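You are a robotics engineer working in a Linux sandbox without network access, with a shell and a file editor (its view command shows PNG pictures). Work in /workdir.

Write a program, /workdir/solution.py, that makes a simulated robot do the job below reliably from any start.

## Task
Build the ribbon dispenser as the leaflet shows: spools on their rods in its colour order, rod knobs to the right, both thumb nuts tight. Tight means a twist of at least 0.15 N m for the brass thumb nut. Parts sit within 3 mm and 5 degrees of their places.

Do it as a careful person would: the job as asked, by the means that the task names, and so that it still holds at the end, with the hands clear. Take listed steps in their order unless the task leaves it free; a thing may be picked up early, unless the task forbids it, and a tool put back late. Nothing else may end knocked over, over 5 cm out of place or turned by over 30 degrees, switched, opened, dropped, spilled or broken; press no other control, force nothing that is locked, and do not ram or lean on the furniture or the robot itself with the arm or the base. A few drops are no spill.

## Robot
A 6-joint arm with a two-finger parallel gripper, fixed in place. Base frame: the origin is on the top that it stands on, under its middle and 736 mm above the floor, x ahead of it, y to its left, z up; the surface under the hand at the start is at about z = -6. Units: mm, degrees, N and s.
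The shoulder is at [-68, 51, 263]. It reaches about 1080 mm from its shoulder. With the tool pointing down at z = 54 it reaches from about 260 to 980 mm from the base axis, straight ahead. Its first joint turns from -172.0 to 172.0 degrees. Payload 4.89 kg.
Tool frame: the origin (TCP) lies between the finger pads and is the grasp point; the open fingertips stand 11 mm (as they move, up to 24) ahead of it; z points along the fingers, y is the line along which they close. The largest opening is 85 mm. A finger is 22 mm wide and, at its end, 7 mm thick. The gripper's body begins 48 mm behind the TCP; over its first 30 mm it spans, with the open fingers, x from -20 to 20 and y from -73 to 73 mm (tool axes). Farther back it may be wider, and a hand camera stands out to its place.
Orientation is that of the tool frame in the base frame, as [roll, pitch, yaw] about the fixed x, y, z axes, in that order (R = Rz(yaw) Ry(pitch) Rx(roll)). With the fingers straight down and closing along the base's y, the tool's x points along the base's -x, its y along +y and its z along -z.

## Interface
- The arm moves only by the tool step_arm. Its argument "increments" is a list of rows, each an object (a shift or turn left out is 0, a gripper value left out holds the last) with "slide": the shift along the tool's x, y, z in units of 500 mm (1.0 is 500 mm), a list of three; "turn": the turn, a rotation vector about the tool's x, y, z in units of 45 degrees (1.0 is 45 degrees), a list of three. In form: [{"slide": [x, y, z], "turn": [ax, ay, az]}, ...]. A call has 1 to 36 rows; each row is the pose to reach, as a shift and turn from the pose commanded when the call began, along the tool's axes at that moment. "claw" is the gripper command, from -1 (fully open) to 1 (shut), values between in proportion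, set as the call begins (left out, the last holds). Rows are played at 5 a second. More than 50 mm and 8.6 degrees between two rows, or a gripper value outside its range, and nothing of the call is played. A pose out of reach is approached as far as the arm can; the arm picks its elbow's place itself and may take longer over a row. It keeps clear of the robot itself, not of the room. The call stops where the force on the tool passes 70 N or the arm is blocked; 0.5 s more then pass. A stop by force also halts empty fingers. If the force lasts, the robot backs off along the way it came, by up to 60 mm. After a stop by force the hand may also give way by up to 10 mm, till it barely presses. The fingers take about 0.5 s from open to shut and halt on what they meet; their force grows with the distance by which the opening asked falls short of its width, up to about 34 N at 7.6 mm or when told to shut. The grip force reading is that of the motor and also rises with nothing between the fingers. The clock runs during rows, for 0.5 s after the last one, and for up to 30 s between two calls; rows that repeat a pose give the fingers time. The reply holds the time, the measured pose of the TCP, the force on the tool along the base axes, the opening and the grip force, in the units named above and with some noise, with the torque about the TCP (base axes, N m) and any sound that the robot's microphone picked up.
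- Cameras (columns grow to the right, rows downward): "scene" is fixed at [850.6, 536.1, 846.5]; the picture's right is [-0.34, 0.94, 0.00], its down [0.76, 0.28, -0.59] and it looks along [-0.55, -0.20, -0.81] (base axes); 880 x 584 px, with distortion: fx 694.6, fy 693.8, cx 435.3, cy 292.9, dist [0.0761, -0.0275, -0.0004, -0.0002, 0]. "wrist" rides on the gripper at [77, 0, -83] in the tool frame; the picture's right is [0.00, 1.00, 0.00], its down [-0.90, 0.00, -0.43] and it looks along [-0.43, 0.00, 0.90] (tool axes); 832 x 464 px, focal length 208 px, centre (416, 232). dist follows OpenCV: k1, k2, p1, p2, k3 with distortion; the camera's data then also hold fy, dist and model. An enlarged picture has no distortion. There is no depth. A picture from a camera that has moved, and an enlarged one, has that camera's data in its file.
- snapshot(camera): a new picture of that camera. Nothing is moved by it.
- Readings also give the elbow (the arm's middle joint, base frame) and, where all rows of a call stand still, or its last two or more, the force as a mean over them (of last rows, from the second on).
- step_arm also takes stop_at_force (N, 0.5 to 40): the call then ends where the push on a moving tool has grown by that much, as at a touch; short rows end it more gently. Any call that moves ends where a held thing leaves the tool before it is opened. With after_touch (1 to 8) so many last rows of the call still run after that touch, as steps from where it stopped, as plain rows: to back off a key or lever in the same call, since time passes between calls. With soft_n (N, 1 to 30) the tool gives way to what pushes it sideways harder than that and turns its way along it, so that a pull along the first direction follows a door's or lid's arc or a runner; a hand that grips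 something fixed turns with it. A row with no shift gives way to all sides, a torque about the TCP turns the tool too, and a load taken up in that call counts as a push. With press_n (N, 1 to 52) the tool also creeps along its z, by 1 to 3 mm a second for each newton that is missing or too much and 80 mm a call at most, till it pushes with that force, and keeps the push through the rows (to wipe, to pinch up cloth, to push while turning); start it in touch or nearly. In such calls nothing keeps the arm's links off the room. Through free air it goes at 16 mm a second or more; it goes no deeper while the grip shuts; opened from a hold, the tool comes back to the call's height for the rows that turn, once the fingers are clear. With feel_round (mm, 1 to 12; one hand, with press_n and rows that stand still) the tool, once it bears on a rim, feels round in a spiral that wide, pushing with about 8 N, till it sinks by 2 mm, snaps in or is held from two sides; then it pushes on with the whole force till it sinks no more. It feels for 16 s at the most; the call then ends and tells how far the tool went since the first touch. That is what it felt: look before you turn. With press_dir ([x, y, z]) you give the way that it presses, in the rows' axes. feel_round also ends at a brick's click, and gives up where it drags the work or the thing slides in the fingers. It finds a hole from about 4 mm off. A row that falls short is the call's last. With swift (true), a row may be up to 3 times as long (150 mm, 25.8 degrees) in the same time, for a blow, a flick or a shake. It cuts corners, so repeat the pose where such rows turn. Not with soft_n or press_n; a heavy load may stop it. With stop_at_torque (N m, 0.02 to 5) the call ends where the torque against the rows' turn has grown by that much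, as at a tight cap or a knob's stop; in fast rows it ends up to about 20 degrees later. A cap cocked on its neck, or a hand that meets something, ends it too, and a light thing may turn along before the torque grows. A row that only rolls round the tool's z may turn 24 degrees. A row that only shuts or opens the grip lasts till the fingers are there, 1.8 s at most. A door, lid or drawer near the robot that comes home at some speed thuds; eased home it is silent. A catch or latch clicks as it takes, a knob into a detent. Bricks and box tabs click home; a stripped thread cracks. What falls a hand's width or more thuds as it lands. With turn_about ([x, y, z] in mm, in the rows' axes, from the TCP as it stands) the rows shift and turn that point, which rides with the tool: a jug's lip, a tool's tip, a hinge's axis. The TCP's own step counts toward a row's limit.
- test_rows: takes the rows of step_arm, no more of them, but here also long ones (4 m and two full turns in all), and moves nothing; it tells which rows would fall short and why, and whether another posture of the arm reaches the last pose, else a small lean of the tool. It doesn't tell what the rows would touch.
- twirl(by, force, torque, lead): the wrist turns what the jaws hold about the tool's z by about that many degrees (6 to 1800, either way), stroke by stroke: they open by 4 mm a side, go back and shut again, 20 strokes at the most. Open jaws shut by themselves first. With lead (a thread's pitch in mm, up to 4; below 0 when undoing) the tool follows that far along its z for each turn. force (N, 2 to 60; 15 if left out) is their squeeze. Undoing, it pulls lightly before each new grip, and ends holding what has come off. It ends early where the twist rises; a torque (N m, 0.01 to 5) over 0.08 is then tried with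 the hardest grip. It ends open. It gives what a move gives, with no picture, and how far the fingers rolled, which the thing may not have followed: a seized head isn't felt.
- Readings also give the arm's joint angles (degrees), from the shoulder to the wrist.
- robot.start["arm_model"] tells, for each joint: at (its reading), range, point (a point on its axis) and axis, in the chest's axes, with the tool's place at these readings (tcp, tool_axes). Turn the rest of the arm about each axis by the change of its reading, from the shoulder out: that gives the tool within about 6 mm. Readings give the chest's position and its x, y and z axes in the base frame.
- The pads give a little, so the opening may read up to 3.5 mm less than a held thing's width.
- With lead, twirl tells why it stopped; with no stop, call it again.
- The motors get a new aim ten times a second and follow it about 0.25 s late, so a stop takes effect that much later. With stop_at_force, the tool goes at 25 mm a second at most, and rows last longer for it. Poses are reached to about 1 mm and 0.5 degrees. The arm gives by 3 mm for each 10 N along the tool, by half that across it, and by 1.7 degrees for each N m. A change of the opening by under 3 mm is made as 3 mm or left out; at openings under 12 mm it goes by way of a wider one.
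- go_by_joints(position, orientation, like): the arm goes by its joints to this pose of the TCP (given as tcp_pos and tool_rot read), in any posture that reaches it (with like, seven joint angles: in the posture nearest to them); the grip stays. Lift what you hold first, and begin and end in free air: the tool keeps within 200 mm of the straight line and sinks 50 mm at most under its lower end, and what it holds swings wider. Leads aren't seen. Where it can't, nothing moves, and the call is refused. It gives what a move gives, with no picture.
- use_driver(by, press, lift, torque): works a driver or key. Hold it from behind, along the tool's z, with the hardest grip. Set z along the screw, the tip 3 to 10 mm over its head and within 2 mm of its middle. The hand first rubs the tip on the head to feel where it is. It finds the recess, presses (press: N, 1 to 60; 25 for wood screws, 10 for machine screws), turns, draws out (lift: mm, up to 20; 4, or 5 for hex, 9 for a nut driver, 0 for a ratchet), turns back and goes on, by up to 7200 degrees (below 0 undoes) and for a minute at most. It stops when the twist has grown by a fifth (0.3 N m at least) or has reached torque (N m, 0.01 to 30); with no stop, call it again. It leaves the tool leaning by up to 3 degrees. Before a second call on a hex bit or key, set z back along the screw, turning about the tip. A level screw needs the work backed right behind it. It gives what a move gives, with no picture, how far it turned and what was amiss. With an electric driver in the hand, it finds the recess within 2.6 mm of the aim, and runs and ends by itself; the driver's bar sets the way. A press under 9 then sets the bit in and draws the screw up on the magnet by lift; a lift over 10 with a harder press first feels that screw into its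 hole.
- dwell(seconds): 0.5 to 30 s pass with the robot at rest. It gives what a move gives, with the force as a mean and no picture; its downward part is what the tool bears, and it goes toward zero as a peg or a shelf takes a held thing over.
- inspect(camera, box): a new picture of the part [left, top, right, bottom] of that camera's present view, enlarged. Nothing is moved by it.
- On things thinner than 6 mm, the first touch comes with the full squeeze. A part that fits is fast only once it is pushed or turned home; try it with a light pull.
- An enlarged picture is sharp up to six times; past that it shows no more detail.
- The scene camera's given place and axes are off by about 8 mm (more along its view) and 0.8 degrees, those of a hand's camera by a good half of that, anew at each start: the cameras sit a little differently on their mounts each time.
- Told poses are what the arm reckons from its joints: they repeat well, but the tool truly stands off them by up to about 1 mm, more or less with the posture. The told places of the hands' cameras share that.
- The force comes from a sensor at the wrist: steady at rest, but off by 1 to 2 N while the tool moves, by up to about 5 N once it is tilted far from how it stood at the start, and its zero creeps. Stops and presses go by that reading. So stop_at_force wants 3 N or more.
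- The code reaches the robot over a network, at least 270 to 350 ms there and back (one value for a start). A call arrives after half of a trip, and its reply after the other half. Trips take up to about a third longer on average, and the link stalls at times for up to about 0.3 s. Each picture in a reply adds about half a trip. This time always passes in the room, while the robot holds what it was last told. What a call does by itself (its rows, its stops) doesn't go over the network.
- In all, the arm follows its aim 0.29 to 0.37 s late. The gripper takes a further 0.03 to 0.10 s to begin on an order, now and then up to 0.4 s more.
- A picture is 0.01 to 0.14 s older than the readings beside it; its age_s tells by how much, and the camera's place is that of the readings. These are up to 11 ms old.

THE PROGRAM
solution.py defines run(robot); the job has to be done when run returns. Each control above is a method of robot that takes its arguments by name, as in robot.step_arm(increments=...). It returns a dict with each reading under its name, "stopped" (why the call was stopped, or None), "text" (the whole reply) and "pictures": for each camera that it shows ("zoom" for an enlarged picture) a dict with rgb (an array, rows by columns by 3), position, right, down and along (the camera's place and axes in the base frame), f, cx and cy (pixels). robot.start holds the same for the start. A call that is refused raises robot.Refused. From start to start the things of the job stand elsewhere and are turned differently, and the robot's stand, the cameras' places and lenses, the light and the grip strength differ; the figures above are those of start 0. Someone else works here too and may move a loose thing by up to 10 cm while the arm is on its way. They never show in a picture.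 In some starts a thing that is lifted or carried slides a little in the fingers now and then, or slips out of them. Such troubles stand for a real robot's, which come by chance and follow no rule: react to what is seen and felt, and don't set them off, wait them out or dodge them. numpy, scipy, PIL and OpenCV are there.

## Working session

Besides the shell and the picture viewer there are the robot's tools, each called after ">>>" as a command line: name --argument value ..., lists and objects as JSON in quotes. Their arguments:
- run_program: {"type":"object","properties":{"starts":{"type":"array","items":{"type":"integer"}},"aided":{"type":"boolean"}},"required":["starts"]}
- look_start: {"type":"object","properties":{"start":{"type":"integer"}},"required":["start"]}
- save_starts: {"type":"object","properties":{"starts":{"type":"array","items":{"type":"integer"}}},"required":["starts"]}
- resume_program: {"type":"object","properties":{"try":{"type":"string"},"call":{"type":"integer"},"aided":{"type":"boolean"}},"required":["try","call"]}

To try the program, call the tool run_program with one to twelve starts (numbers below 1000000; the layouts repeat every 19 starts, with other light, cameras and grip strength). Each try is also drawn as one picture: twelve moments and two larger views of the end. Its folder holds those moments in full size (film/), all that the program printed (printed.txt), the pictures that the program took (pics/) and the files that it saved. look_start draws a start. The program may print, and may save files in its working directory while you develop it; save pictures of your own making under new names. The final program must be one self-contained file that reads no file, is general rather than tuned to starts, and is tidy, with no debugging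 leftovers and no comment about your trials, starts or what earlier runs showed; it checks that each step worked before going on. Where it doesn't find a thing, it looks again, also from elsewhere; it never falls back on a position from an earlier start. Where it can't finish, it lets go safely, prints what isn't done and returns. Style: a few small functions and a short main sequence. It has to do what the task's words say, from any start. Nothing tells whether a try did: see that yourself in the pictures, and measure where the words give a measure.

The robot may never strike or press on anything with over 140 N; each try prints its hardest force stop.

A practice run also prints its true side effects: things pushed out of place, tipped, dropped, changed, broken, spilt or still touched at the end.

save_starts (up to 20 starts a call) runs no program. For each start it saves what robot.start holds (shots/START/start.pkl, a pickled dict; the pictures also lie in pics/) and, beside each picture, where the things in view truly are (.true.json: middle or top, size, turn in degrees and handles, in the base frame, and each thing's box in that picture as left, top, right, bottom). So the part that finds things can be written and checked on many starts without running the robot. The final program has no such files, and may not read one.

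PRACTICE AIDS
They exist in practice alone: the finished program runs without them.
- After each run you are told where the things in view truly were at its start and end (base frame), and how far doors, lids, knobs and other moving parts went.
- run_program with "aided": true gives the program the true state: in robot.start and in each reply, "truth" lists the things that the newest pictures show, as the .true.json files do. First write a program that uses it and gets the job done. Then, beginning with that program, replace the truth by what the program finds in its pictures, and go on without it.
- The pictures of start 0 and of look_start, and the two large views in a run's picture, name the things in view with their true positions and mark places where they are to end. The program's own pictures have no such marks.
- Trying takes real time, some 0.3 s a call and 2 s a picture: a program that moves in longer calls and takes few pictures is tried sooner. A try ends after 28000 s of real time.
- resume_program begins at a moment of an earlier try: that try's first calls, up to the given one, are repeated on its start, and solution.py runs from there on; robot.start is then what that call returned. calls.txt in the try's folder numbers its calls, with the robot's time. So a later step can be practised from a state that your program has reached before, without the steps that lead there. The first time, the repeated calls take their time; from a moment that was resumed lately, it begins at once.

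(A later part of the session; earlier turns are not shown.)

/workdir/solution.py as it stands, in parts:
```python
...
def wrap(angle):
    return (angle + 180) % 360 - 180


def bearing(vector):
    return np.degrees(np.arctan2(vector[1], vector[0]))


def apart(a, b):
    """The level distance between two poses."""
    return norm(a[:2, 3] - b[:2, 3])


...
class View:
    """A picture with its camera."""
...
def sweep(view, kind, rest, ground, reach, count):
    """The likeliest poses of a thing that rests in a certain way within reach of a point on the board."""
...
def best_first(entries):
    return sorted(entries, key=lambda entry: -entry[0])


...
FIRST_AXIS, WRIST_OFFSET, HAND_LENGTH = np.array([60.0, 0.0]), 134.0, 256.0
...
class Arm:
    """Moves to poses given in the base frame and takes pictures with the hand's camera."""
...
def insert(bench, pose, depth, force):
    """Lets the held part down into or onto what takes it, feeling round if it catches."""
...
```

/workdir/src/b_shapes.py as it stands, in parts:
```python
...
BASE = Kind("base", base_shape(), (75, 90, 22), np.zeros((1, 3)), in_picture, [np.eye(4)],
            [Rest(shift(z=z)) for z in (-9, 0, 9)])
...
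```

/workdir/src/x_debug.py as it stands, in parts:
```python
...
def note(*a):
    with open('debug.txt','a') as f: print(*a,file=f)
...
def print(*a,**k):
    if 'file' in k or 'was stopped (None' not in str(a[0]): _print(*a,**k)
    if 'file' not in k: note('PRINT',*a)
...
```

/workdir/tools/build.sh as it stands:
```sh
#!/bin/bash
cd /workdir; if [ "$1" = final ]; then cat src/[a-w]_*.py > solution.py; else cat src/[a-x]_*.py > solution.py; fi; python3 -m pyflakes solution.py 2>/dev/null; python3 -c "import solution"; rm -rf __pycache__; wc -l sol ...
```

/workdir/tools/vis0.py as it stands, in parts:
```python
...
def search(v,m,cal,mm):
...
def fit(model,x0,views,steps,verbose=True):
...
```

View /workdir/runs/056_start4161/film.png

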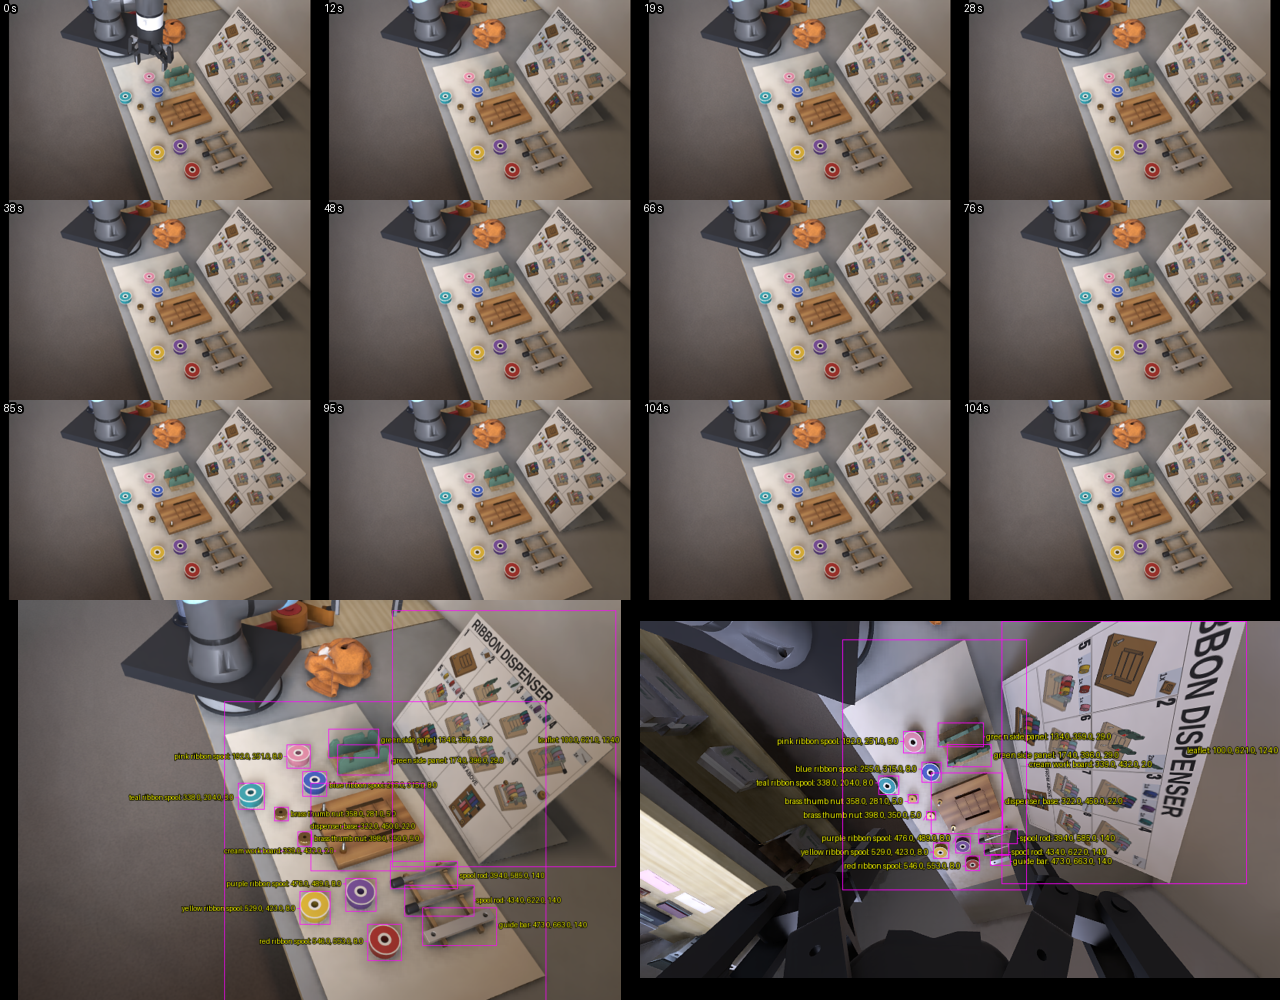

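```bash
cd /workdir && cat src/c_vision.py; cat runs/056_start4161/pics/003_zoom.json; ls tools shots | head -80
```

```text
# ---------------------------------------------------------------- seeing

def blur(image, sigma):
    return cv2.GaussianBlur(image, (0, 0), sigma)


def sample(image, pixels):
    """The image's values at an array of (column, row) places."""
    count = pixels.size // 2
    places = np.resize(np.float32(pixels), (count // 512 + 1, 512, 2))
    values = cv2.remap(image, places, None, cv2.INTER_LINEAR)
    return values.reshape(-1, *image.shape[2:])[:count].reshape(pixels.shape[:-1] + image.shape[2:])


def edge_field(rgb):
    """Per pixel, the cosine and sine of twice the angle of a sharp edge's normal, else zeros."""
    image = blur(np.float32(rgb), 0.8)
    gx, gy = (cv2.Scharr(image, cv2.CV_32F, *order, scale=1 / 32) for order in ((1, 0), (0, 1)))
    field = np.dstack([(gx * gx - gy * gy).sum(2), (2 * gx * gy).sum(2)])
    power, near = norm(field, axis=2), np.ones((5, 5), np.uint8)
    grain = (1.2 + 0.012 * image.mean(2)) ** 2
    return field / (cv2.dilate(power, near) + 4 * cv2.erode(power, near) + grain)[..., None]


def white_of(rgb):
    """The tint of most of a picture."""
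    pixels = np.float32(rgb[::8, ::8].reshape(-1, 3))
    pixels = np.vstack([pixels[(pixels.max(1) < 250) & (pixels.min(1) > 60)], np.ones(3)])
    return np.median(pixels / pixels.mean(1, keepdims=True), 0)


def doubled(normal):
    return np.stack([normal[..., 0] ** 2 - normal[..., 1] ** 2, 2 * normal[..., 0] * normal[..., 1]], -1)


def across(direction):
    return unit(np.stack([-direction[..., 1], direction[..., 0]], -1))


class View:
    """A picture with its camera."""

    def __init__(self, picture, mount=np.eye(4)):
        self.rgb, self.focal, self.white = picture["rgb"], picture["f"], white_of(picture["rgb"])
        self.centre = np.array([picture["cx"], picture["cy"]]) - 0.5
        self.told = shift(*picture["position"])
        axes = np.column_stack([picture["right"], picture["down"], picture["along"]])
        self.told[:3, :3] = Rotation.from_matrix(axes).as_matrix()
        self.pose = self.told @ mount
        self.field = edge_field(self.rgb)
        self.clear = np.pad(np.ones(np.subtract(self.rgb.shape[:2], 8), np.uint8), 4)
        self.screens, self.layers = [], {}

    def project(self, points):
        local = (points - self.pose[:3, 3]) @ self.pose[:3, :3]
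        return self.centre + self.focal * local[..., :2] / np.maximum(local[..., 2:], 1)

    def scale(self, points):
        """Pixels per millimetre at these points."""
        return self.focal / np.maximum((points - self.pose[:3, 3]) @ self.pose[:3, 2], 1)

    def shows(self, points):
        return sample(self.clear, self.project(points)) > 0

    def colours(self, points):
        """Hue, saturation and brightness at these points."""
        rgb = np.float32(sample(self.rgb, self.project(points)) / self.white)
        return np.moveaxis(cv2.cvtColor(rgb.reshape(1, -1, 3), cv2.COLOR_RGB2HSV).reshape(rgb.shape), -1, 0)

    def hide(self, solids):
        for corners in solids:
            hull = cv2.convexHull(np.int32(self.project(corners)))
            cv2.fillConvexPoly(self.clear, hull, 0)
        self.field *= self.clear[..., None]

    def layer(self, middle, reach):
        """The edge field, in cells of 2 mm, of the picture laid onto the level plane through a point."""
        if (*middle, reach) not in self.layers:
            line = np.arange(-reach, reach + 1.0)
            pixels = self.project(np.dstack([*np.meshgrid(line, line), np.zeros((len(line),) * 2)]) + middle)
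            field = edge_field(sample(self.rgb, pixels)) * sample(self.clear, pixels)[..., None]
            self.layers[(*middle, reach)] = cv2.split(blur(field, 1.5)[::2, ::2])
        return self.layers[(*middle, reach)]

    def facing(self, shape, pose):
        """The rows of a shape that show from here, with the outlines of shafts put in place."""
        rays = unit(apply(inv(pose), self.pose[:3, 3]) - shape[:, :3])
        shape = shape.copy()
        shape[:, :3] += shape[:, 12:] * unit(np.cross(shape[:, 3:6], rays))
        front = np.maximum((shape[:, 6:9] * rays).sum(1), (shape[:, 9:12] * rays).sum(1)) > 0.1
        front &= self.shows(apply(pose, shape[:, :3]))
        lines = apply(pose, shape[:, None, :3] + np.arange(2, 130, 4)[:, None] * rays[:, None])
        for screen, half in self.screens:
            if apart(screen, pose) > 15:
                front &= distances(lines, screen, half).min(1) > 0
        return shape[front]

    def draw(self, shape, poses):
        """The pixels of a shape's points in one or many poses, and the edges' normals there."""
        axes = np.swapaxes(poses[..., :3, :3], -1, -2)
        points = shape[:, :3] @ axes + poses[..., None, :3, 3]
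        pixels = self.project(points)
        return pixels, across(self.project(points + 0.1 * shape[:, 3:6] @ axes) - pixels)

    def match(self, shape, pose, reach):
        """For each row, the pixel of a like edge within reach (mm), its normal, and whether there is one."""
        pixels, normals = self.draw(shape, pose)
        span = np.maximum(reach * self.scale(apply(pose, shape[:, :3])), 1.2)[:, None]

        def likeness(steps):
            places = pixels[:, None] + steps[..., None] * normals[:, None]
            return (sample(self.field, places) * doubled(normals)[:, None]).sum(2)

        line = np.linspace(-1, 1, 41)
        best = (likeness(span * line) * (1 - 0.5 * line ** 2)).argmax(1)
        steps = span * line[best, None] + 2 * line
        weights = likeness(steps)
        found = weights[:, 20] > 0.3
        weights = np.maximum(weights - 0.6 * weights[:, 20:21], 1e-6)
        step = (steps * weights).sum(1) / weights.sum(1)
        return pixels + step[:, None] * normals, normals, found & (abs(step) < span[:, 0])


def sweep(view, kind, rest, ground, reach, count):
    """The likeliest poses of a thing that rests in a certain way within reach of a point on the board."""
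    shape = moved(kind.shape, rest.pose)
    shape = shape[(abs(shape[:, 5]) < 0.7) & (shape[:, [8, 11]].max(1) > 0.4)]
    shape[:, :2] += shape[:, 12:] * across(shape[:, 3:5])
    shape = shape[np.linspace(0, len(shape) - 1, min(len(shape), 70)).astype(int)]
    margin, cells = int(norm(kind.half) / 2) + 2, reach + 1
    layers = [view.layer(ground + (0, 0, z), reach + 2 * margin) for z in 3 * np.round(shape[:, 2] / 3)]
    line = np.arange(-reach, reach + 1.0, 2)
    places = np.dstack([*np.meshgrid(line, line), np.zeros((cells, cells))]) + ground
    period = next(angle for angle in (10, 180, 360)
                  if any(np.allclose(turn(z=angle) @ rest.pose, rest.pose @ twin) for twin in kind.twins))
    best, best_turn = np.zeros((cells, cells), np.float32), np.zeros((cells, cells))
    for angle in range(0, period, 4 if max(kind.half) > 30 else 10):
        turned, score = moved(shape, turn(z=angle)), np.zeros_like(best)
        corners = np.round(turned[:, :2] / 2).astype(int) + margin
        for (column, row), layer, weights in zip(corners, layers, doubled(across(turned[:, 3:5]))):
            for field, weight in zip(layer, weights / len(shape)):
                cv2.scaleAdd(field[row:row + cells, column:column + cells], weight, score, score)
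        better = score > np.maximum(best, 0.035)
        if better.any():
            spots = places[better][:, None] + apply(turn(z=angle) @ rest.pose, kind.spots)
            better[better] = kind.looks(*view.colours(spots))
        best[better], best_turn[better] = score[better], angle
    peaks = (best == cv2.dilate(best, np.ones((9, 9)))) & (best > 0)
    order = np.argsort(-best[peaks])[:count]
    return [shift(*place) @ turn(z=angle) @ rest.pose
            for place, angle in zip(places[peaks][order], best_turn[peaks][order])]


def settle(views, shape, pose, spread):
    """The step from a pose that best covers edges, by random search; spread is in the axes of the pose."""
    def cover(view, rows, poses, softness):
        pixels, normals = view.draw(rows, poses)
        return (sample(blur(view.field, softness * view.scale(pose[:3, 3])), pixels) * doubled(normals)).sum((1, 2))

    shown = [(view, rows) for view in views if len(rows := view.facing(shape, pose)) >= 8]
    if not shown:
        return np.zeros(6)
    random = np.random.default_rng(0)
    steps = random.normal(size=(1500, 6)) * spread
    for softness in (1.5, 1.0, 0.7, 0.5, 0.3):
        score = sum(cover(view, rows, pose @ offset(steps), softness) for view, rows in shown)
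        best = steps[np.argsort(-score)[:20]]
        jitter = 0.6 * best.std(0) + 0.02 * np.array(spread)
        steps = np.vstack([best, best[random.integers(0, 10, 400)] + random.normal(size=(400, 6)) * jitter])
    return best[0]


def refine(views, shape, pose, spread, reaches, first_step=(0,) * 6, mount_spread=(0,) * 6):
    """Least-squares fit of a pose, and of the camera's mount if that is given a spread, to edges."""
    spreads = np.r_[spread, mount_spread]
    free, cameras = spreads > 0, [view.pose for view in views]

    def assume(values):
        steps = np.zeros(12)
        steps[free] = values * spreads[free]
        for view, camera in zip(views, cameras):
            view.pose = camera @ offset(steps[6:])
        return pose @ offset(steps[:6])

    def misses(values, matches, reach):
        placed = assume(values)
        gaps = [((view.project(apply(placed, points)) - pixels) * normals).sum(1) / view.scale(apply(placed, points))
                for view, points, pixels, normals in matches]
        gaps = np.concatenate(gaps) * 4 / reach
        return np.r_[0.4 * np.sign(gaps) * np.sqrt(np.log1p(gaps ** 2)), values]

    values = np.r_[first_step, np.zeros(6)][free] / spreads[free]
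    for reach in reaches:
        placed, matches = assume(values), []
        for view in views:
            rows = view.facing(shape, placed)
            if len(rows):
                pixels, normals, found = view.match(rows, placed, reach)
                matches.append((view, rows[found, :3], pixels[found], normals[found]))
        if matches:
            values = least_squares(misses, values, args=(matches, reach), max_nfev=20).x
    return assume(values)


def support(view, shape, pose):
    """The share of a shape's edges that the picture shows where they should be."""
    rows = view.facing(shape, pose)
    return view.match(rows, pose, 0.7)[2].sum() / max(len(rows), 0.16 * len(shape)) if len(rows) else 0.0


def fit(view, shape, pose, spread, reaches=(1.5, 0.8)):
    """The support for, and the pose of, a shape that is expected near a pose."""
    pose = refine([view], shape, pose, spread, reaches, settle([view], shape, pose, spread))
    return support(view, shape, pose), pose


def trace(view, shape, seen, pose):
    """The edges of a shape that a picture shows at one pose, shifted so as to lie exactly on it at another."""
    rows = view.facing(shape, seen)
    pixels, _, found = view.match(rows, seen, 0.8)
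    points = apply(pose, rows[:, :3])
    points += (pixels - view.project(points)) / view.scale(points)[:, None] @ view.pose[:3, :2].T
    return np.c_[apply(inv(pose), points), rows[:, 3:12], np.zeros(len(rows))][found]


def name_of(view, kind, pose):
    """What the thing at a pose is called, if its colours suit its kind."""
    colours = view.colours(apply(pose, kind.spots))
    if not kind.looks(*colours):
        return None
    return list(RIBBONS)[ribbon_gaps(*colours[:2]).argmin()] if kind is SPOOL else kind.name


def best_first(entries):
    return sorted(entries, key=lambda entry: -entry[0])


def find_parts(view, ground, reach):
    """All parts that lie as they are laid out, within reach of a point on the board."""
    fits = [(*fit(view, kind.shape, pose, rest.play), kind, rest) for kind in KINDS.values() for rest in kind.rests
            for pose in sweep(view, kind, rest, ground, reach, 6)]
    found = []
    for share, pose, kind, rest in best_first(fits):
        name = name_of(view, kind, pose)
        if name and share > kind.support and all(apart(pose, other.pose) > 22 for other in found):
            found.append(Part(name, kind, squared(kind, pose), rest.play))
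    return found


def find_fallen(views, name, last, ground, others):
    """The poses, best first, that several views suggest for a part last seen at a pose; others are those like it."""
    def is_it(pose):
        rays = [unit(place[:3, 3] - views[0].pose[:3, 3]) for place in (pose, *others)]
        distinct = all(norm(ray - rays[0]) > 0.05 for ray in rays[1:])
        return distinct and any(name_of(view, kind, pose) == name for view in views)

    def match_all(pose, reaches, first_step=(0,) * 6):
        pose = refine(views, kind.shape, pose, (8,) * 6, reaches, first_step)
        return np.mean([support(view, kind.shape, pose) for view in views]), squared(kind, pose)

    kind = KINDS.get(name, SPOOL)
    fits = [match_all(last, (1.5, 0.8), settle(views, kind.shape, last, (3,) * 6))]
    for view in views[0], views[-1]:
        guesses = [fit(view, kind.shape, pose, rest.play) for rest in fallen_rests(kind)
                   for pose in list(filter(is_it, sweep(view, kind, rest, ground, 120, 40)))[:2]]
        for _, pose in best_first(guesses)[:5]:
            ray = unit(pose[:3, 3] - view.pose[:3, 3])
            fits += [match_all(shift(*depth * ray) @ pose, (3, 2, 1.2, 0.8)) for depth in range(-16, 17, 8)]
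    for _ in range(2):
        fits = [entry for entry in best_first(fits) if is_it(entry[1])]
        fits += [match_all(pose, (1.2, 0.8), settle(views, kind.shape, pose, (4,) * 6)) for _, pose in fits[:6]]
    return [Part(name, kind, pose) for share, pose in best_first(fits) if share > 0.55 and is_it(pose)]


def find_base(view, ground, reach, spread):
    """The support for, and the pose of, the dispenser's base within reach of a point on the board."""
    fits = [fit(view, BASE.shape, pose, spread, (3, 1.5))
            for rest in BASE.rests for pose in sweep(view, BASE, rest, ground, reach, 3)]
    return best_first(fits + [(0, shift(*ground))])[0]
{"position": [918.6, 577.4, 800.0], "right": [-0.3736, 0.9276, 0.0], "down": [0.6984, 0.2812, -0.6582], "along": [-0.6105, -0.2459, -0.7529], "f": 714.0, "cx": 437.3, "cy": 290.8, "age_s": 0.044}shots:
0
1
10
1007
1027
1048
1068
1088
11
1108
1129
1149
12
13
14
15
16
17
18
2
3
3000
3012
3013
3014
4
5
6
7
8
9

tools:
bench_exam.py
bench_survey.py
build.sh
dev.py
ev.py
exam.py
explib.py
fake.py
fits.py
held.py
mont.py
pr.sh
prep.py
rep.py
rodfit.py
rodfit2.py
room.py
rowseq.py
spoolfit.py
st.sh
sup.py
surv.py
tr.sh
vis0.py
```

View /workdir/runs/056_start4161/pics/006_zoom.png

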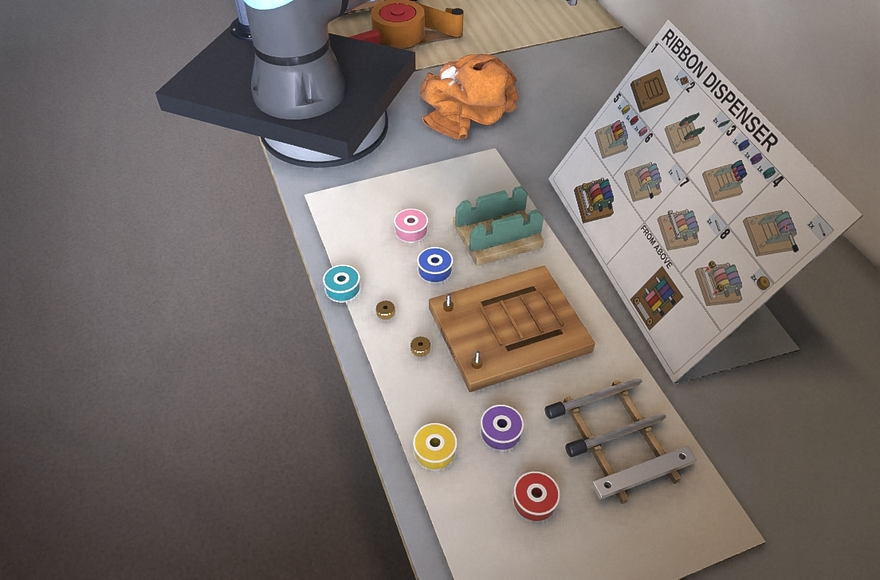

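```bash
cd /workdir && cat tools/vis0.py | head -40; cat > /tmp/sb.py <<'EOF'
import sys, json, glob, time, numpy as np
from PIL import Image
sys.path.insert(0,'/workdir')
from solution import *
def load(p):
    d=json.load(open(p.replace('.png','.json'))); d['rgb']=np.array(Image.open(p).convert('RGB')); return d
for p in sys.argv[1:]:
    v=View(load(p))
    t=time.time()
    fits=[fit(v,BASE.shape,pose,(5,5,6,0,0,2),(3,1.5)) for rest in BASE.rests for pose in sweep(v,BASE,rest,np.array([400.,0,0]),600,3)]
    print(p, '%.1fs'%(time.time()-t), [(round(float(s),2), np.round(q[:3,3]).tolist(), round(bearing(q[:,0]))) for s,q in best_first(fits)])
EOF
python3 /tmp/sb.py runs/056_start4161/pics/{003,006,011}_zoom.png runs/056_start4205/pics/{003,006,009,013}_zoom.png; grep -n "BASE" src/b_shapes.py; grep -n "def base_shape" -A22 src/b_shapes.py
```

```text
import numpy as np, cv2, pickle
from scipy.spatial.transform import Rotation as Rot
from scipy.optimize import least_squares
GAM=1.0
def Rz(a): return Rot.from_euler('z',a,degrees=True).as_matrix()
def cam(v,cal):
    R=np.column_stack([v['right'],v['down'],v['along']]); 
    u,_,vt=np.linalg.svd(R); R=u@vt
    return v['position']+R@cal[:3], R@Rot.from_rotvec(np.radians(cal[3:6])).as_matrix()
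def proj(v,P,cal):
    c,R=cam(v,cal); q=(P-c)@R
    f=v['f']*(1+(cal[6]/100 if len(cal)>6 else 0))
    return np.stack([v['cx']+f*q[...,0]/q[...,2],v['cy']+f*q[...,1]/q[...,2]],-1)-0.5
def circle(c,r,n=40):
    a=np.linspace(0,2*np.pi,n,endpoint=False)
    return np.c_[c[0]+r*np.cos(a),c[1]+r*np.sin(a),0*a+c[2],-np.sin(a),np.cos(a),0*a]
def line(a,b,n=20):
    a=np.array(a,float);b=np.array(b,float); t=(np.arange(n)+.5)/n
    return np.c_[a+np.outer(t,b-a),np.tile((b-a)/np.linalg.norm(b-a),(n,1))]
def place(m,p,R): return np.c_[m[:,:3]@R.T+p,m[:,3:]@R.T]
def search(v,m,cal,mm):
    if 'img' not in v: v['img']=cv2.GaussianBlur((v['rgb'].astype(np.float32)/128)**GAM,(0,0),0.8)
    u=proj(v,m[:,:3],cal); t=proj(v,m[:,:3]+0.1*m[:,3:],cal)-u; t/=np.linalg.norm(t,axis=1)[:,None]; n=np.c_[-t[:,1],t[:,0]]
    c,R=cam(v,cal); dep=(m[:,:3]-c)@R[:,2]; sc=v['f']/np.abs(dep)
    s=np.linspace(-1,1,41)[None]*np.maximum(mm*sc,2)[:,None]
    g=(u[:,None]+s[...,None]*n[:,None]).astype(np.float32)
    def at(g): g=g.astype(np.float32); return cv2.remap(v['img'],g[...,0],g[...,1],cv2.INTER_CUBIC,borderMode=cv2.BORDER_REPLICATE)
    d=np.linalg.norm(at(g+n[:,None]*.7)-at(g-n[:,None]*.7),axis=2)
    k=d.argmax(1); i=np.arange(len(m)); h,w=v['rgb'].shape[:2]
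    ok=(dep>20)&(u[:,0]>5)&(u[:,0]<w-5)&(u[:,1]>5)&(u[:,1]<h-5)&(k>0)&(k<40)&(d[i,k]>0.08)
    return g[i,k],n,ok,sc
def fit(model,x0,views,steps,verbose=True):
    x=np.array(x0,float)
    for mm in steps:
        cal,m=model(x); S=[search(v,m,cal,mm) for v in views]
        def res(x):
            cal,m=model(x)
            return np.concatenate([(((proj(v,m[:,:3],cal)-g)*n).sum(1)/sc)[ok] for v,(g,n,ok,sc) in zip(views,S)])
        r=least_squares(res,x,loss='cauchy',f_scale=mm/6); x=r.x
        if verbose: print(mm,len(r.fun),np.median(np.abs(r.fun)))
runs/056_start4161/pics/003_zoom.png 4.1s [(0.75, [321.0, 442.0, 26.0], 42), (0.73, [320.0, 442.0, 24.0], 42), (0.43, [298.0, 439.0, 0.0], 42), (0.41, [205.0, 122.0, -11.0], 133), (0.4, [-56.0, -142.0, 9.0], 119), (0.39, [-64.0, -147.0, 2.0], 120), (0.38, [407.0, 592.0, 8.0], -137), (0.38, [404.0, 593.0, 2.0], -138), (0.35, [94.0, 380.0, -9.0], -142)]
runs/056_start4161/pics/006_zoom.png 4.0s [(0.76, [321.0, 442.0, 25.0], 42), (0.74, [319.0, 442.0, 24.0], 42), (0.44, [297.0, 442.0, -6.0], 43), (0.43, [371.0, 555.0, 12.0], -138), (0.41, [215.0, 130.0, -1.0], -47), (0.41, [203.0, 121.0, -13.0], 133), (0.37, [363.0, 556.0, 1.0], -138), (0.37, [395.0, 595.0, -10.0], -137), (0.36, [-52.0, -140.0, 9.0], 125)]
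runs/056_start4161/pics/011_zoom.png 4.0s [(0.79, [321.0, 443.0, 26.0], 42), (0.74, [319.0, 442.0, 24.0], 42), (0.42, [203.0, 121.0, -13.0], 133), (0.41, [215.0, 130.0, -0.0], 133), (0.4, [222.0, 135.0, 7.0], 133), (0.37, [298.0, 441.0, -3.0], 43), (0.36, [394.0, 596.0, -12.0], -137), (0.34, [404.0, 593.0, 3.0], -138), (0.3, [-67.0, -114.0, 9.0], 130)]
runs/056_start4205/pics/003_zoom.png 4.1s [(0.78, [516.0, 148.0, -6.0], 7), (0.77, [527.0, 141.0, 4.0], 6), (0.72, [521.0, 145.0, -1.0], 7), (0.65, [515.0, 182.0, -2.0], -173), (0.65, [519.0, 180.0, 1.0], -173), (0.65, [517.0, 181.0, -1.0], -173), (0.54, [516.0, 206.0, 1.0], -173), (0.54, [512.0, 208.0, -3.0], -174), (0.54, [514.0, 207.0, -1.0], -174)]
runs/056_start4205/pics/006_zoom.png 4.2s [(0.77, [527.0, 140.0, 5.0], 6), (0.75, [518.0, 147.0, -4.0], 7), (0.71, [521.0, 145.0, -1.0], 7), (0.68, [520.0, 179.0, 2.0], -173), (0.67, [517.0, 181.0, -0.0], -173), (0.67, [515.0, 182.0, -2.0], -173), (0.52, [517.0, 206.0, 2.0], -173), (0.51, [514.0, 207.0, -0.0], -173), (0.5, [512.0, 208.0, -3.0], -173)]
runs/056_start4205/pics/009_zoom.png 4.0s [(0.78, [515.0, 148.0, -6.0], 7), (0.77, [527.0, 140.0, 5.0], 6), (0.71, [521.0, 145.0, -1.0], 7), (0.68, [520.0, 179.0, 2.0], -173), (0.66, [515.0, 182.0, -3.0], -173), (0.65, [517.0, 181.0, -1.0], -173), (0.52, [515.0, 209.0, 1.0], -173), (0.51, [514.0, 210.0, -1.0], -173), (0.5, [512.0, 211.0, -2.0], -173)]
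runs/056_start4205/pics/013_zoom.png 3.9s [(0.76, [517.0, 147.0, -5.0], 7), (0.76, [527.0, 140.0, 5.0], 6), (0.71, [521.0, 145.0, -1.0], 7), (0.66, [519.0, 179.0, 1.0], -173), (0.66, [516.0, 182.0, -2.0], -173), (0.65, [518.0, 180.0, -0.0], -173), (0.53, [511.0, 208.0, -3.0], -174), (0.52, [514.0, 207.0, -1.0], -174), (0.51, [516.0, 206.0, 2.0], -173)]
251:BASE = Kind("base", base_shape(), (75, 90, 22), np.zeros((1, 3)), in_picture, [np.eye(4)],
60:def base_shape():
61-    slots = [outline(rectangle(9.3, 81.7, x, 17), 21.2) for x in (-40.5, 40.5)]
62-    collars = [outline(circle(7, x, -70), 30) for x in (-50, 50)]
63-    return np.vstack([outline(rectangle(149.7, 180), 21.2), *slots, *collars])
64-
65-
66-def panel_shape():
67-    half = [(58, 14), (58, 49), (48, 59), (38.5, 59), (35.5, 56), (35.5, 40), (24.5, 40), (24.5, 56), (21.5, 59)]
68-    profile = np.array(half + [(-x, z) for x, z in half[::-1]]) - (0, 29.5)
69-    ridges = [edge((x, -4, z), (x, 4, z)) for x, z in profile if z > 15]
70-    faces = moved(prism(profile, -4, 4), turn(x=90))
71-    return np.vstack([faces[(faces[:, 2] > 0) | (abs(faces[:, 0]) > 40)], *ridges * 3])
72-
73-
74-def spool_shape(ribbon_weight=1):
75-    """The ribbon's borders can be weighted: they alone tell apart spools that touch."""
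76-    rings = [outline(circle(r), 11.5 * up, up) for r in (23.7, 11, 6.3) for up in (1, -1)]
77-    borders = [outline(circle(26), z, 0, True) for z in (-9.4, 9.4)]
78-    return np.vstack([prism(circle(26), -11, 11), *rings, *borders * ribbon_weight])
79-
80-
81-def rod_shape(bare_length=98):
82-    both = (0, 0, 1), (0, 0, -1)
```

```bash
cd /workdir && cat > /tmp/sb2.py <<'EOF'
import sys, json, glob, time, re, numpy as np
from PIL import Image
from multiprocessing import Pool
sys.path.insert(0,'/workdir')
from solution import *
def load(p):
    d=json.load(open(p.replace('.png','.json'))); d['rgb']=np.array(Image.open(p).convert('RGB')); return d
seen={}
for p in sorted(glob.glob('runs/0[3-5]*/pics/003_zoom.png')):
    d=json.load(open(p.replace('.png','.json')))
    if d['position'][2]>600: seen[re.search(r'start(\d+)',p).group(1)]=p
def one(p):
    v=View(load(p))
    fits=best_first([fit(v,BASE.shape,pose,(5,5,6,0,0,2),(3,1.5)) for rest in BASE.rests for pose in sweep(v,BASE,rest,np.array([400.,0,0]),600,3)])
    s,q=fits[0]
    flip=max([a for a,b in fits if apart(b,q)<80 and abs(wrap(bearing(b[:,0])-bearing(q[:,0])))>20]+[0])
    other=max([a for a,b in fits if apart(b,q)>=80]+[0])
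    return '%s %.2f flip %.2f other %.2f z %.0f'%(p[5:-18],s,flip,other,q[2,3])
with Pool(4) as pool:
    print('\n'.join(pool.map(one,list(seen.values()))))
EOF
nproc; python3 /tmp/sb2.py; cat runs/056_start4161/pics/000_wrist.json; echo; cat runs/056_start4205/pics/000_wrist.json; echo; cat src/x_debug.py; cat tools/prep.py; sed -n 245,256p src/b_shapes.py
```

```text
2
033_start0 0.84 flip 0.62 other 0.00 z -2
033_start10 0.89 flip 0.61 other 0.72 z 1
034_start4 0.89 flip 0.64 other 0.00 z 7
033_start6 0.89 flip 0.75 other 0.00 z 8
032_start1 0.93 flip 0.63 other 0.39 z 20
032_start3 0.89 flip 0.63 other 0.00 z 4
034_start11 0.80 flip 0.68 other 0.00 z 13
034_start2 0.92 flip 0.62 other 0.46 z 19
034_start9 0.90 flip 0.63 other 0.37 z 7
038_start13 0.92 flip 0.64 other 0.00 z -4
038_start14 0.90 flip 0.65 other 0.42 z 17
038_start17 0.89 flip 0.65 other 0.00 z 5
038_start5 0.90 flip 0.67 other 0.00 z 0
039_start110 0.86 flip 0.63 other 0.43 z 11
039_start132 0.93 flip 0.63 other 0.00 z 2
049_start216 0.81 flip 0.58 other 0.00 z 3
049_start321 0.86 flip 0.69 other 0.00 z -10
039_start401 0.89 flip 0.67 other 0.00 z -0
039_start510 0.89 flip 0.68 other 0.00 z 9
049_start1007 0.87 flip 0.64 other 0.00 z 16
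043_start1027 0.87 flip 0.63 other 0.00 z 4
043_start1048 0.88 flip 0.63 other 0.00 z -2
043_start1068 0.84 flip 0.63 other 0.00 z 0
043_start1088 0.90 flip 0.63 other 0.47 z 11
049_start1108 0.93 flip 0.64 other 0.00 z 7
049_start1129 0.89 flip 0.66 other 0.00 z 4
043_start1149 0.91 flip 0.65 other 0.00 z 6
044_start2005 0.86 flip 0.62 other 0.43 z -8
045_start2025 0.86 flip 0.61 other 0.00 z 4
045_start2045 0.91 flip 0.63 other 0.31 z 16
045_start2065 0.90 flip 0.65 other 0.00 z -4
045_start2085 0.87 flip 0.65 other 0.00 z -5
046_start3000 0.89 flip 0.75 other 0.00 z -17
049_start3012 0.91 flip 0.76 other 0.00 z -8
046_start3013 0.89 flip 0.63 other 0.00 z 24
046_start3014 0.82 flip 0.65 other 0.00 z 3
050_start4007 0.90 flip 0.68 other 0.00 z -6
050_start4022 0.90 flip 0.69 other 0.00 z -0
050_start4042 0.89 flip 0.63 other 0.00 z 11
050_start4062 0.93 flip 0.62 other 0.66 z -2
055_start4082 0.87 flip 0.67 other 0.00 z 4
055_start4103 0.89 flip 0.65 other 0.00 z 8
055_start5025 0.91 flip 0.66 other 0.00 z -8
056_start4111 0.85 flip 0.61 other 0.75 z -12
056_start4125 0.91 flip 0.67 other 0.51 z -22
056_start4152 0.90 flip 0.69 other 0.46 z 4
056_start4161 0.75 flip 0.00 other 0.41 z 26
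056_start4184 0.84 flip 0.63 other 0.00 z 2
056_start4205 0.78 flip 0.65 other 0.00 z -6
{"position": [269.4, 327.4, 324.5], "right": [-0.0005, 1.0, 0.0001], "down": [0.902, 0.0005, 0.4318], "along": [0.4318, 0.0004, -0.902], "f": 207.7, "cx": 416.0, "cy": 232.0, "age_s": 0.045}
{"position": [359.2, -110.0, 397.6], "right": [0.0003, 1.0, 0.0001], "down": [0.9026, -0.0003, 0.4305], "along": [0.4305, -0.0001, -0.9026], "f": 207.7, "cx": 416.0, "cy": 232.0, "age_s": 0.035}


# ---- debug
import pickle, sys
np.set_printoptions(suppress=True,precision=1,linewidth=200)
LOG=[]; DBG={'bench':None,'calls':0}
def note(*a):
    with open('debug.txt','a') as f: print(*a,file=f)
def dump(p):
    with open('log.pkl','ab') as f: pickle.dump(p,f)
def W(pose):
    b=DBG['bench']; B=np.eye(4) if b is None or b.board is None else b.board
    return inv(B)@pose
def who(n=2):
    f=sys._getframe(n); out=[]
    while f and f.f_code.co_name not in('build','run'):
        if f.f_code.co_name[0] not in '_<' and f.f_code.co_name not in('go','move'): out.append(f.f_code.co_name)
        f=f.f_back
    return '<'.join(out[:2])
class Spy:
    def __init__(s,r): s.r=r; s.last=None
    def __getattr__(s,n):
        a=getattr(s.r,n)
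        if n in('start','Refused'): return a
        def _f(**k):
            s.last=a(**k); DBG['calls']+=1
            if n=='step_arm': DBG['move']=DBG['calls']
            if n=='test_rows' and 'every row is in reach' not in s.last['text']: note('  test_rows',who(),s.last['text'][:160].replace('\n',' '))
            return s.last
        return _f
_binit=Bench.__init__
def _dinit(self,robot):
    if RESUME: robot.start['pictures']=robot.snapshot(camera='wrist')['pictures']
    DBG['bench']=self; self.board=None; _binit(self,Spy(robot))
    if RESUME:
        s=pickle.loads(RESUME); up=lambda L:[Part(n,KINDS[k],p,(6,1,1.5,1,1,1) if k=="rod" and p[2,3]==53 else pl) for n,k,p,pl in L]
        self.board,self.base,self.arm.mount,self.loose,self.built,self.racks,self.lost=s['board'],s['base'],s['mount'],up(s['loose']),up(s['built']),s['racks'],s['lost']; DBG['calls']=s['state']+1
Bench.__init__=_dinit
_look=Arm.look
def _dlook(self,*a,**k):
    v=_look(self,*a,**k); r=self.robot.last
    p=dict(r['pictures']['zoom']); p.update(tool=self.pose,opening=self.opening,mount=self.mount,truth=r.get('truth'),board=DBG['bench'].board,held=DBG['bench'].held and DBG['bench'].held.pose)
    p['rgb']=cv2.imencode('.png',p['rgb'])[1]
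    v.number=len(LOG); v.truth=r.get('truth'); LOG.append(0); dump(p)
    return v
Arm.look=_dlook
_fit=fit
def fit(view,shape,pose,spread,*a):
    u,q=_fit(view,shape,pose,spread,*a); w=who()
    if 'find_' in w or not hasattr(view,'number'): return u,q
    dump(dict(fit=view.number,shape=np.float32(shape),pose=q,prior=pose,screens=view.screens,who=w))
    c=q@DBG['bench'].held.pose if 'look_at_held' in w else q
    if 'base' in w.split('<')[0]: c=c@shift(z=25)
    t=''
    if view.truth:
        th=min(view.truth,key=lambda t:norm(np.array(t['centre'])-c[:3,3]))
        t=f"-true {th['name'][:10]} {W(c)[:3,3]-W(shift(*th['centre']))[:3,3]} tilt {th['tilt']}"
    note(f'  FIT v{view.number} {w} {u:.2f}',W(c)[:3,3],'d',between(pose,q),t)
    return u,q
_play=Arm.play
def _dplay(self,steps,*a,**k):
    try: return _play(self,steps,*a,**k)
    finally:
        r=self.reply; p=W(self.pose); R=W(np.eye(4))[:3,:3]
        extra=[l for l in r['text'].split('\n') if l.split(':')[0] not in ('time','tcp_pos','tool_rot','ft_force','ft_torque','opening','finger_force','joint angles','elbow','chest position','chest axes',"joints allow a turn about the tool's z of",'mean force','stops so far') and 'changed by as much' not in l]
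        if WATCH: extra+=[str(W(shift(*t['centre']))[:3,3])+(f"y{t['yaw']:.0f}t{t['tilt']}" if 'base' in t['name'] else '') for t in r.get('truth') or [] if any(w in t['name'] for w in WATCH)]
        note(f"    #{DBG['calls']} t{r['time']:.0f}",who(),p[:3,3],'F',R@r['ft_force'],f"Tz {r['ft_torque'][2]}",'op',r['opening'],'STOP' if r['stopped'] else '',*[e[:150] for e in extra])
Arm.play=_dplay
_survey=Bench.survey
def _dsurvey(self,spot):
    seen=_survey(self,spot)
    note(f'  SURVEY v{self.overview.number}',*[f"{p.name}{'^' if abs(p.pose[2,2])<.5 else ''}{W(p.pose)[:2,3].round().astype(int)}" for p in seen])
    return seen
Bench.survey=_dsurvey
_examine=Bench.examine
def _dexamine(self,name,spot,others):
    n0=len(LOG); p=_examine(self,name,spot,others); n=n0+1
    if len(LOG)<n0+2: note('  EXAMINE no views'); return p
    dump(dict(examine=n-1,count=len(LOG)-n0,last=spot,name=name,ground=self.on_board(spot),others=others,screens=[(self.base@q.pose,q.kind.half) for q in self.built]))
    if p:
        for k in range(n0,len(LOG)): dump(dict(fit=k,shape=np.float32(p.kind.shape),pose=p.pose,screens=[],who='examine'))
    note(f'  EXAMINE v{n-1}',name,p and f"{W(p.pose)[:3,3].round()} h{bearing(W(p.pose)[:,0]):.0f} {p.pose[2,:3].round(1)}",'true',*[f"{W(shift(*t['centre']))[:3,3].round()}t{t['tilt']}" for t in self.arm.robot.last.get('truth') or [] if name in t['name']])
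    return p
Bench.examine=_dexamine
_tighten=tighten
def tighten(arm,zero):
    g=_tighten(arm,zero); note(f'  TIGHT {g:.2f} zero {zero}',arm.reply['finger_force']); return g
def _wrapstep(f):
    def _g(bench,*a):
        note('STEP',f.__name__,*[x for x in a if isinstance(x,(str,int,float))],len(bench.built),'call',DBG.get('move'))
        pk=lambda L:[(p.name,p.kind.name,p.pose,p.play) for p in L]
        dump(dict(state=DBG.get('move'),board=bench.board,base=bench.base,mount=bench.arm.mount,loose=pk(bench.loose),built=pk(bench.built),racks=bench.racks,lost=bench.lost))
        return f(bench,*a)
    return _g
get_bearings,fit_panel,fit_spool,fit_rod,fit_bar,fit_nut,inspect_work=map(_wrapstep,(get_bearings,fit_panel,fit_spool,fit_rod,fit_bar,fit_nut,inspect_work))
_print=print
def print(*a,**k):
    if 'file' in k or 'was stopped (None' not in str(a[0]): _print(*a,**k)
    if 'file' not in k: note('PRINT',*a)
# drops of my own: INJECT maps a kind to the way (mm) after successive picks (None: no drop)
INJECT={}; CHANCE=0; MAXDROPS=2; RESUME=None; WATCH=(); UPTO=13
_steps=steps
def steps(): return list(_steps())[:UPTO]
_pick=pick
def pick(bench,part,grip,twin):
    DBG['drop']=None
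    note('  PICK',part.name,'grip',[g is grip for g in part.kind.grips].index(True),between(bench.board,part.pose@twin@grip.tool)[:3],heading_and_tilt(part.pose@twin@grip.tool))
    _pick(bench,part,grip,twin); q=INJECT.get(part.kind.name)
    rng=DBG.setdefault('rng',np.random.default_rng(int(abs(bench.board[0,3])*1000))); key=('n',len(bench.built))
    ch=CHANCE.get(part.kind.name,0) if isinstance(CHANCE,dict) else CHANCE
    if rng.random()<ch and DBG.get(key,0)<MAXDROPS:
        DBG[key]=DBG.get(key,0)+1; far=apart(part.pose,bench.base)
        DBG['drop']=rng.uniform(3,dict(panel=far+20,spool=far+100,rod=170,bar=far+90,nut=far+40)[part.kind.name] if not grip.then else 170)
    if q:
        t=q.pop(0)
        if t is not None: DBG['drop']=t
_play2=Arm.play
def _iplay(self,steps,*a,**k):
    b=DBG['bench']; t=DBG.get('drop')
    if t is not None and b.held and not a:
        way=np.cumsum(norm(np.diff(np.array([np.zeros(6),*steps])*(1,1,1,.5,.5,.5),axis=0),axis=1)); DBG['drop']=t-way[-1]
    if t is not None and b.held and not a and way[-1]>t:
        n=int(np.clip((way<t).sum(),1,len(steps))); DBG['drop']=None
        _play2(self,steps[:n],**k); note('INJECT',b.held.part.name,W(self.pose@b.held.pose)[:3,3])
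        more=[between(offset(steps[n-1]),offset(s)) for s in steps[n:n+2]] or [np.zeros(6)]
        _play2(self,more,min(self.opening+5,85),**k); return True
    return _play2(self,steps,*a,**k)
Arm.play=_iplay
# prep.py [RUN CALL] ['python line' ...]: debug build, optionally with the bench's state at a step of an earlier run
import os,sys,pickle
os.system('/workdir/tools/build.sh'); a=sys.argv[1:]; out=open('/workdir/solution.py','a')
if a and '=' not in a[0]:
    f=open(f'/workdir/runs/{a[0]}/log.pkl','rb')
    while (p:=pickle.load(f)).get('state')!=int(a[1]): pass
    print('RESUME=',pickle.dumps(p),file=out); a=a[2:]
for l in a: print(l,file=out)

def nut_grips():
    top = Grip(upright(26, 1.5), 26, 42, shift(z=7.5))
    return top, Grip(shift(-5) @ slanted(26, 5), 26, 40, top.put_down, then=top)


BASE = Kind("base", base_shape(), (75, 90, 22), np.zeros((1, 3)), in_picture, [np.eye(4)],
            [Rest(shift(z=z)) for z in (-9, 0, 9)])
PANEL = Kind("panel", panel_shape(), (58, 4, 29.5), block((-45, -15, 0, 15, 45), (0,), (20,)), green,
             symmetries(180, (0,)), [Rest(shift(z=31.5))], tilts("x", 0, 30, 55, 75, 90, 110, 130),
             panel_grips(), support=0.42, rack=[(0, (55, 22, 16))])
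SPOOL = Kind("spool", spool_shape(), (26, 26, 11), np.pad(circle(3) * 5, ((0, 0), (0, 1))), ribbon, symmetries(10),
```

```bash
cd /workdir && cat > /tmp/kin.py <<'EOF'
import pickle, sys, glob, numpy as np
sys.path.insert(0,'/workdir')
from solution import *
s=pickle.load(open('shots/0/start.pkl','rb'))
m=s['arm_model']; print(m)
print({k:s[k] for k in s if k not in('pictures','arm_model','text')})
for p in sorted(glob.glob('shots/*/start.pkl')):
    s=pickle.load(open(p,'rb')); t=np.array(s['tcp_pos']); print(p[6:-10], t, s['tool_rot'], round(norm(t[:2]-FIRST_AXIS)), s['joint angles'])
EOF
python3 /tmp/kin.py
```

```text
{'at': [68.24, 15.16, 0.0, 94.68, 109.75, 90.06, 68.28], 'range': [[-170.0, 170.0], [-95.0, 112.0], [0.0, 0.0], [2.0, 164.0], [-66.0, 273.0], [-170.0, 170.0], [-175.0, 175.0]], 'point': [[60.0, 0.0, 0.0], [-68.2, 51.2, 0.0], [-68.2, 51.2, 0.0], [94.7, 105.8, 410.2], [231.4, 448.3, 277.2], [113.5, 495.4, 277.2], [150.6, 588.0, 177.1]], 'axis': [[0.0, 0.0, 1.0], [-0.9287, 0.3708, 0.0], [0.0, 0.0, 0.0], [-0.9287, 0.3708, 0.0], [0.9287, -0.3708, 0.0], [-0.3708, -0.9287, 0.0015], [0.0004, -0.0018, -1.0]], 'slides': [False, False, False, False, False, False, False], 'tcp': [150.6, 587.8, 35.0], 'tool_axes': [[-1.0, 0.0008, -0.0004], [0.0008, 1.0, -0.0018], [0.0004, -0.0018, -1.0]]}
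{'stopped': None, 'time': 0.0, 'tcp_pos': [150.8, 587.8, 298.1], 'tool_rot': [-179.9, 0.0, -180.0], 'ft_force': [0.0, 0.0, 0.0], 'ft_torque': [0.0, 0.0, 0.0], 'opening': 85.2, 'finger_force': 0.0, 'joint angles': [68.2, 15.2, 0.0, 94.7, 109.8, 90.1, 68.3], 'elbow': [95.2, 106.0, 673.1], 'chest position': [-0.2, -0.2, 262.8], 'chest axes': [[1.0, -0.0001, 0.0], [0.0001, 1.0, 0.0], [0.0, 0.0, 1.0]]}
0 [150.8 587.8 298.1] [-179.9, 0.0, -180.0] 595 [68.2, 15.2, 0.0, 94.7, 109.8, 90.1, 68.3]
1 [502.7 267.4 338.9] [180.0, 0.0, 180.0] 517 [16.1, 3.0, 0.0, 102.7, 105.8, 90.0, 16.1]
10 [358.3 376.6 258.4] [-180.0, 0.0, -180.0] 480 [35.4, 2.3, 0.0, 116.2, 118.5, 90.0, 35.4]
1007 [411.7 442.3 323.9] [179.9, 0.0, -180.0] 565 [37.8, 10.1, 0.0, 97.1, 107.2, 89.9, 37.7]
1027 [-45.1 440.2 297.4] [-179.9, 0.0, 179.8] 453 [86.3, -4.1, 0.0, 116.2, 112.0, 90.0, 86.4]
1048 [ 505.1 -237.1  308.4] [-180.0, 0.0, -180.0] 504 [-43.4, 2.6, 0.0, 107.9, 110.5, 90.0, -43.4]
1068 [462.8 216.9 357. ] [180.0, -0.1, -179.9] 457 [11.2, -6.0, 0.0, 108.8, 102.7, 90.0, 11.1]
1088 [461.5 358.8 299.9] [180.0, 0.0, -180.0] 538 [27.4, 7.6, 0.0, 103.7, 111.2, 90.0, 27.4]
11 [285.7 334.1 327.6] [-180.0, 0.1, 179.9] 403 [36.6, -13.2, 0.0, 119.1, 106.0, 90.0, 36.6]
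1108 [430.8 351.8 275.1] [-180.0, -0.1, -180.0] 511 [28.3, 5.4, 0.0, 110.1, 115.4, 90.0, 28.2]
1129 [458.2 170.9 266.7] [180.0, 0.0, 180.0] 433 [5.3, -5.0, 0.0, 122.0, 117.0, 90.0, 5.3]
1149 [467.7 195.6 340.6] [-180.0, 0.1, 180.0] 452 [8.4, -6.3, 0.0, 111.5, 105.3, 90.0, 8.4]
12 [414.3 217.8 279.9] [180.0, 0.0, 180.0] 416 [12.8, -8.6, 0.0, 122.9, 114.3, 90.0, 12.8]
13 [395.9 448.7 299.2] [-179.9, 0.0, 180.0] 561 [39.4, 10.6, 0.0, 100.2, 110.8, 90.0, 39.4]
14 [ 74.2 530.1 301.5] [180.0, 0.0, 179.9] 530 [73.8, 6.4, 0.0, 104.8, 111.2, 90.0, 73.9]
15 [611.7 165.4 330.2] [180.0, 0.0, -180.0] 576 [3.2, 11.3, 0.0, 94.7, 106.0, 90.0, 3.2]
16 [610.1 128.6 356.9] [180.0, 0.0, -180.0] 565 [-0.6, 8.9, 0.0, 93.5, 102.4, 90.0, -0.6]
17 [615.   84.5 271.9] [180.0, 0.0, 179.9] 561 [-5.1, 12.1, 0.0, 102.7, 114.8, 90.0, -5.1]
18 [403.6 232.8 259. ] [180.0, 0.0, -180.0] 415 [15.3, -7.2, 0.0, 125.1, 117.9, 90.0, 15.3]
2 [399.7 171.9 249.5] [180.0, 0.0, 180.0] 381 [6.2, -12.0, 0.0, 130.5, 118.5, 90.0, 6.2]
3 [ 407.  -224.9  299.7] [-179.9, 0.0, 180.0] 414 [-51.8, -10.2, 0.0, 121.1, 110.9, 90.0, -51.8]
3000 [ 551.5 -242.5  311.6] [-180.0, 0.0, 180.0] 548 [-40.4, 8.3, 0.0, 101.1, 109.4, 90.0, -40.4]
3012 [ 426.3 -201.6  251.9] [180.0, 0.0, -180.0] 418 [-47.5, -6.2, 0.0, 125.5, 119.3, 90.0, -47.6]
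3013 [474.7 240.6 322.3] [180.0, 0.0, -180.0] 479 [13.9, -1.6, 0.0, 109.9, 108.4, 90.0, 13.8]
3014 [481.4 282.1 330.2] [179.9, 0.0, -179.9] 507 [18.5, 1.9, 0.0, 105.2, 107.2, 90.0, 18.4]
4 [310.1 302.  262.5] [180.0, -0.1, -179.9] 392 [30.3, -11.1, 0.0, 127.7, 116.5, 90.0, 30.3]
5 [ 60.7 463.1 262.5] [180.0, 0.1, -179.9] 463 [73.2, -0.4, 0.0, 118.3, 118.0, 90.1, 73.0]
6 [297.4 321.8 346.7] [-180.0, 0.0, -180.0] 400 [34.0, -14.4, 0.0, 117.0, 102.7, 90.0, 34.1]
7 [ 434.8 -186.5  321.5] [-180.0, -0.1, 180.0] 419 [-45.1, -10.5, 0.0, 117.8, 107.3, 90.1, -45.1]
8 [ 473.1 -349.6  316.2] [-180.0, 0.0, -180.0] 541 [-54.6, 7.2, 0.0, 101.7, 108.9, 90.0, -54.6]
9 [362.7 395.8 287.3] [-180.0, 0.0, 180.0] 498 [37.0, 2.9, 0.0, 110.9, 113.8, 90.0, 37.0]
```

```bash
cd /workdir && python3 tools/prep.py 'TRIES=2' 'UPTO=1' && cat >> solution.py <<'EOF'
_p3=Arm.play
def _p4(self,steps,*a,**k):
    try: return _p3(self,steps,*a,**k)
    finally: note('   rows',len(steps),np.array(steps)[[0,-1]].round(1).tolist(),self.reply['text'].replace('\n',' | ')[:900])
Arm.play=_p4
EOF
```

```text
1608 solution.py
```

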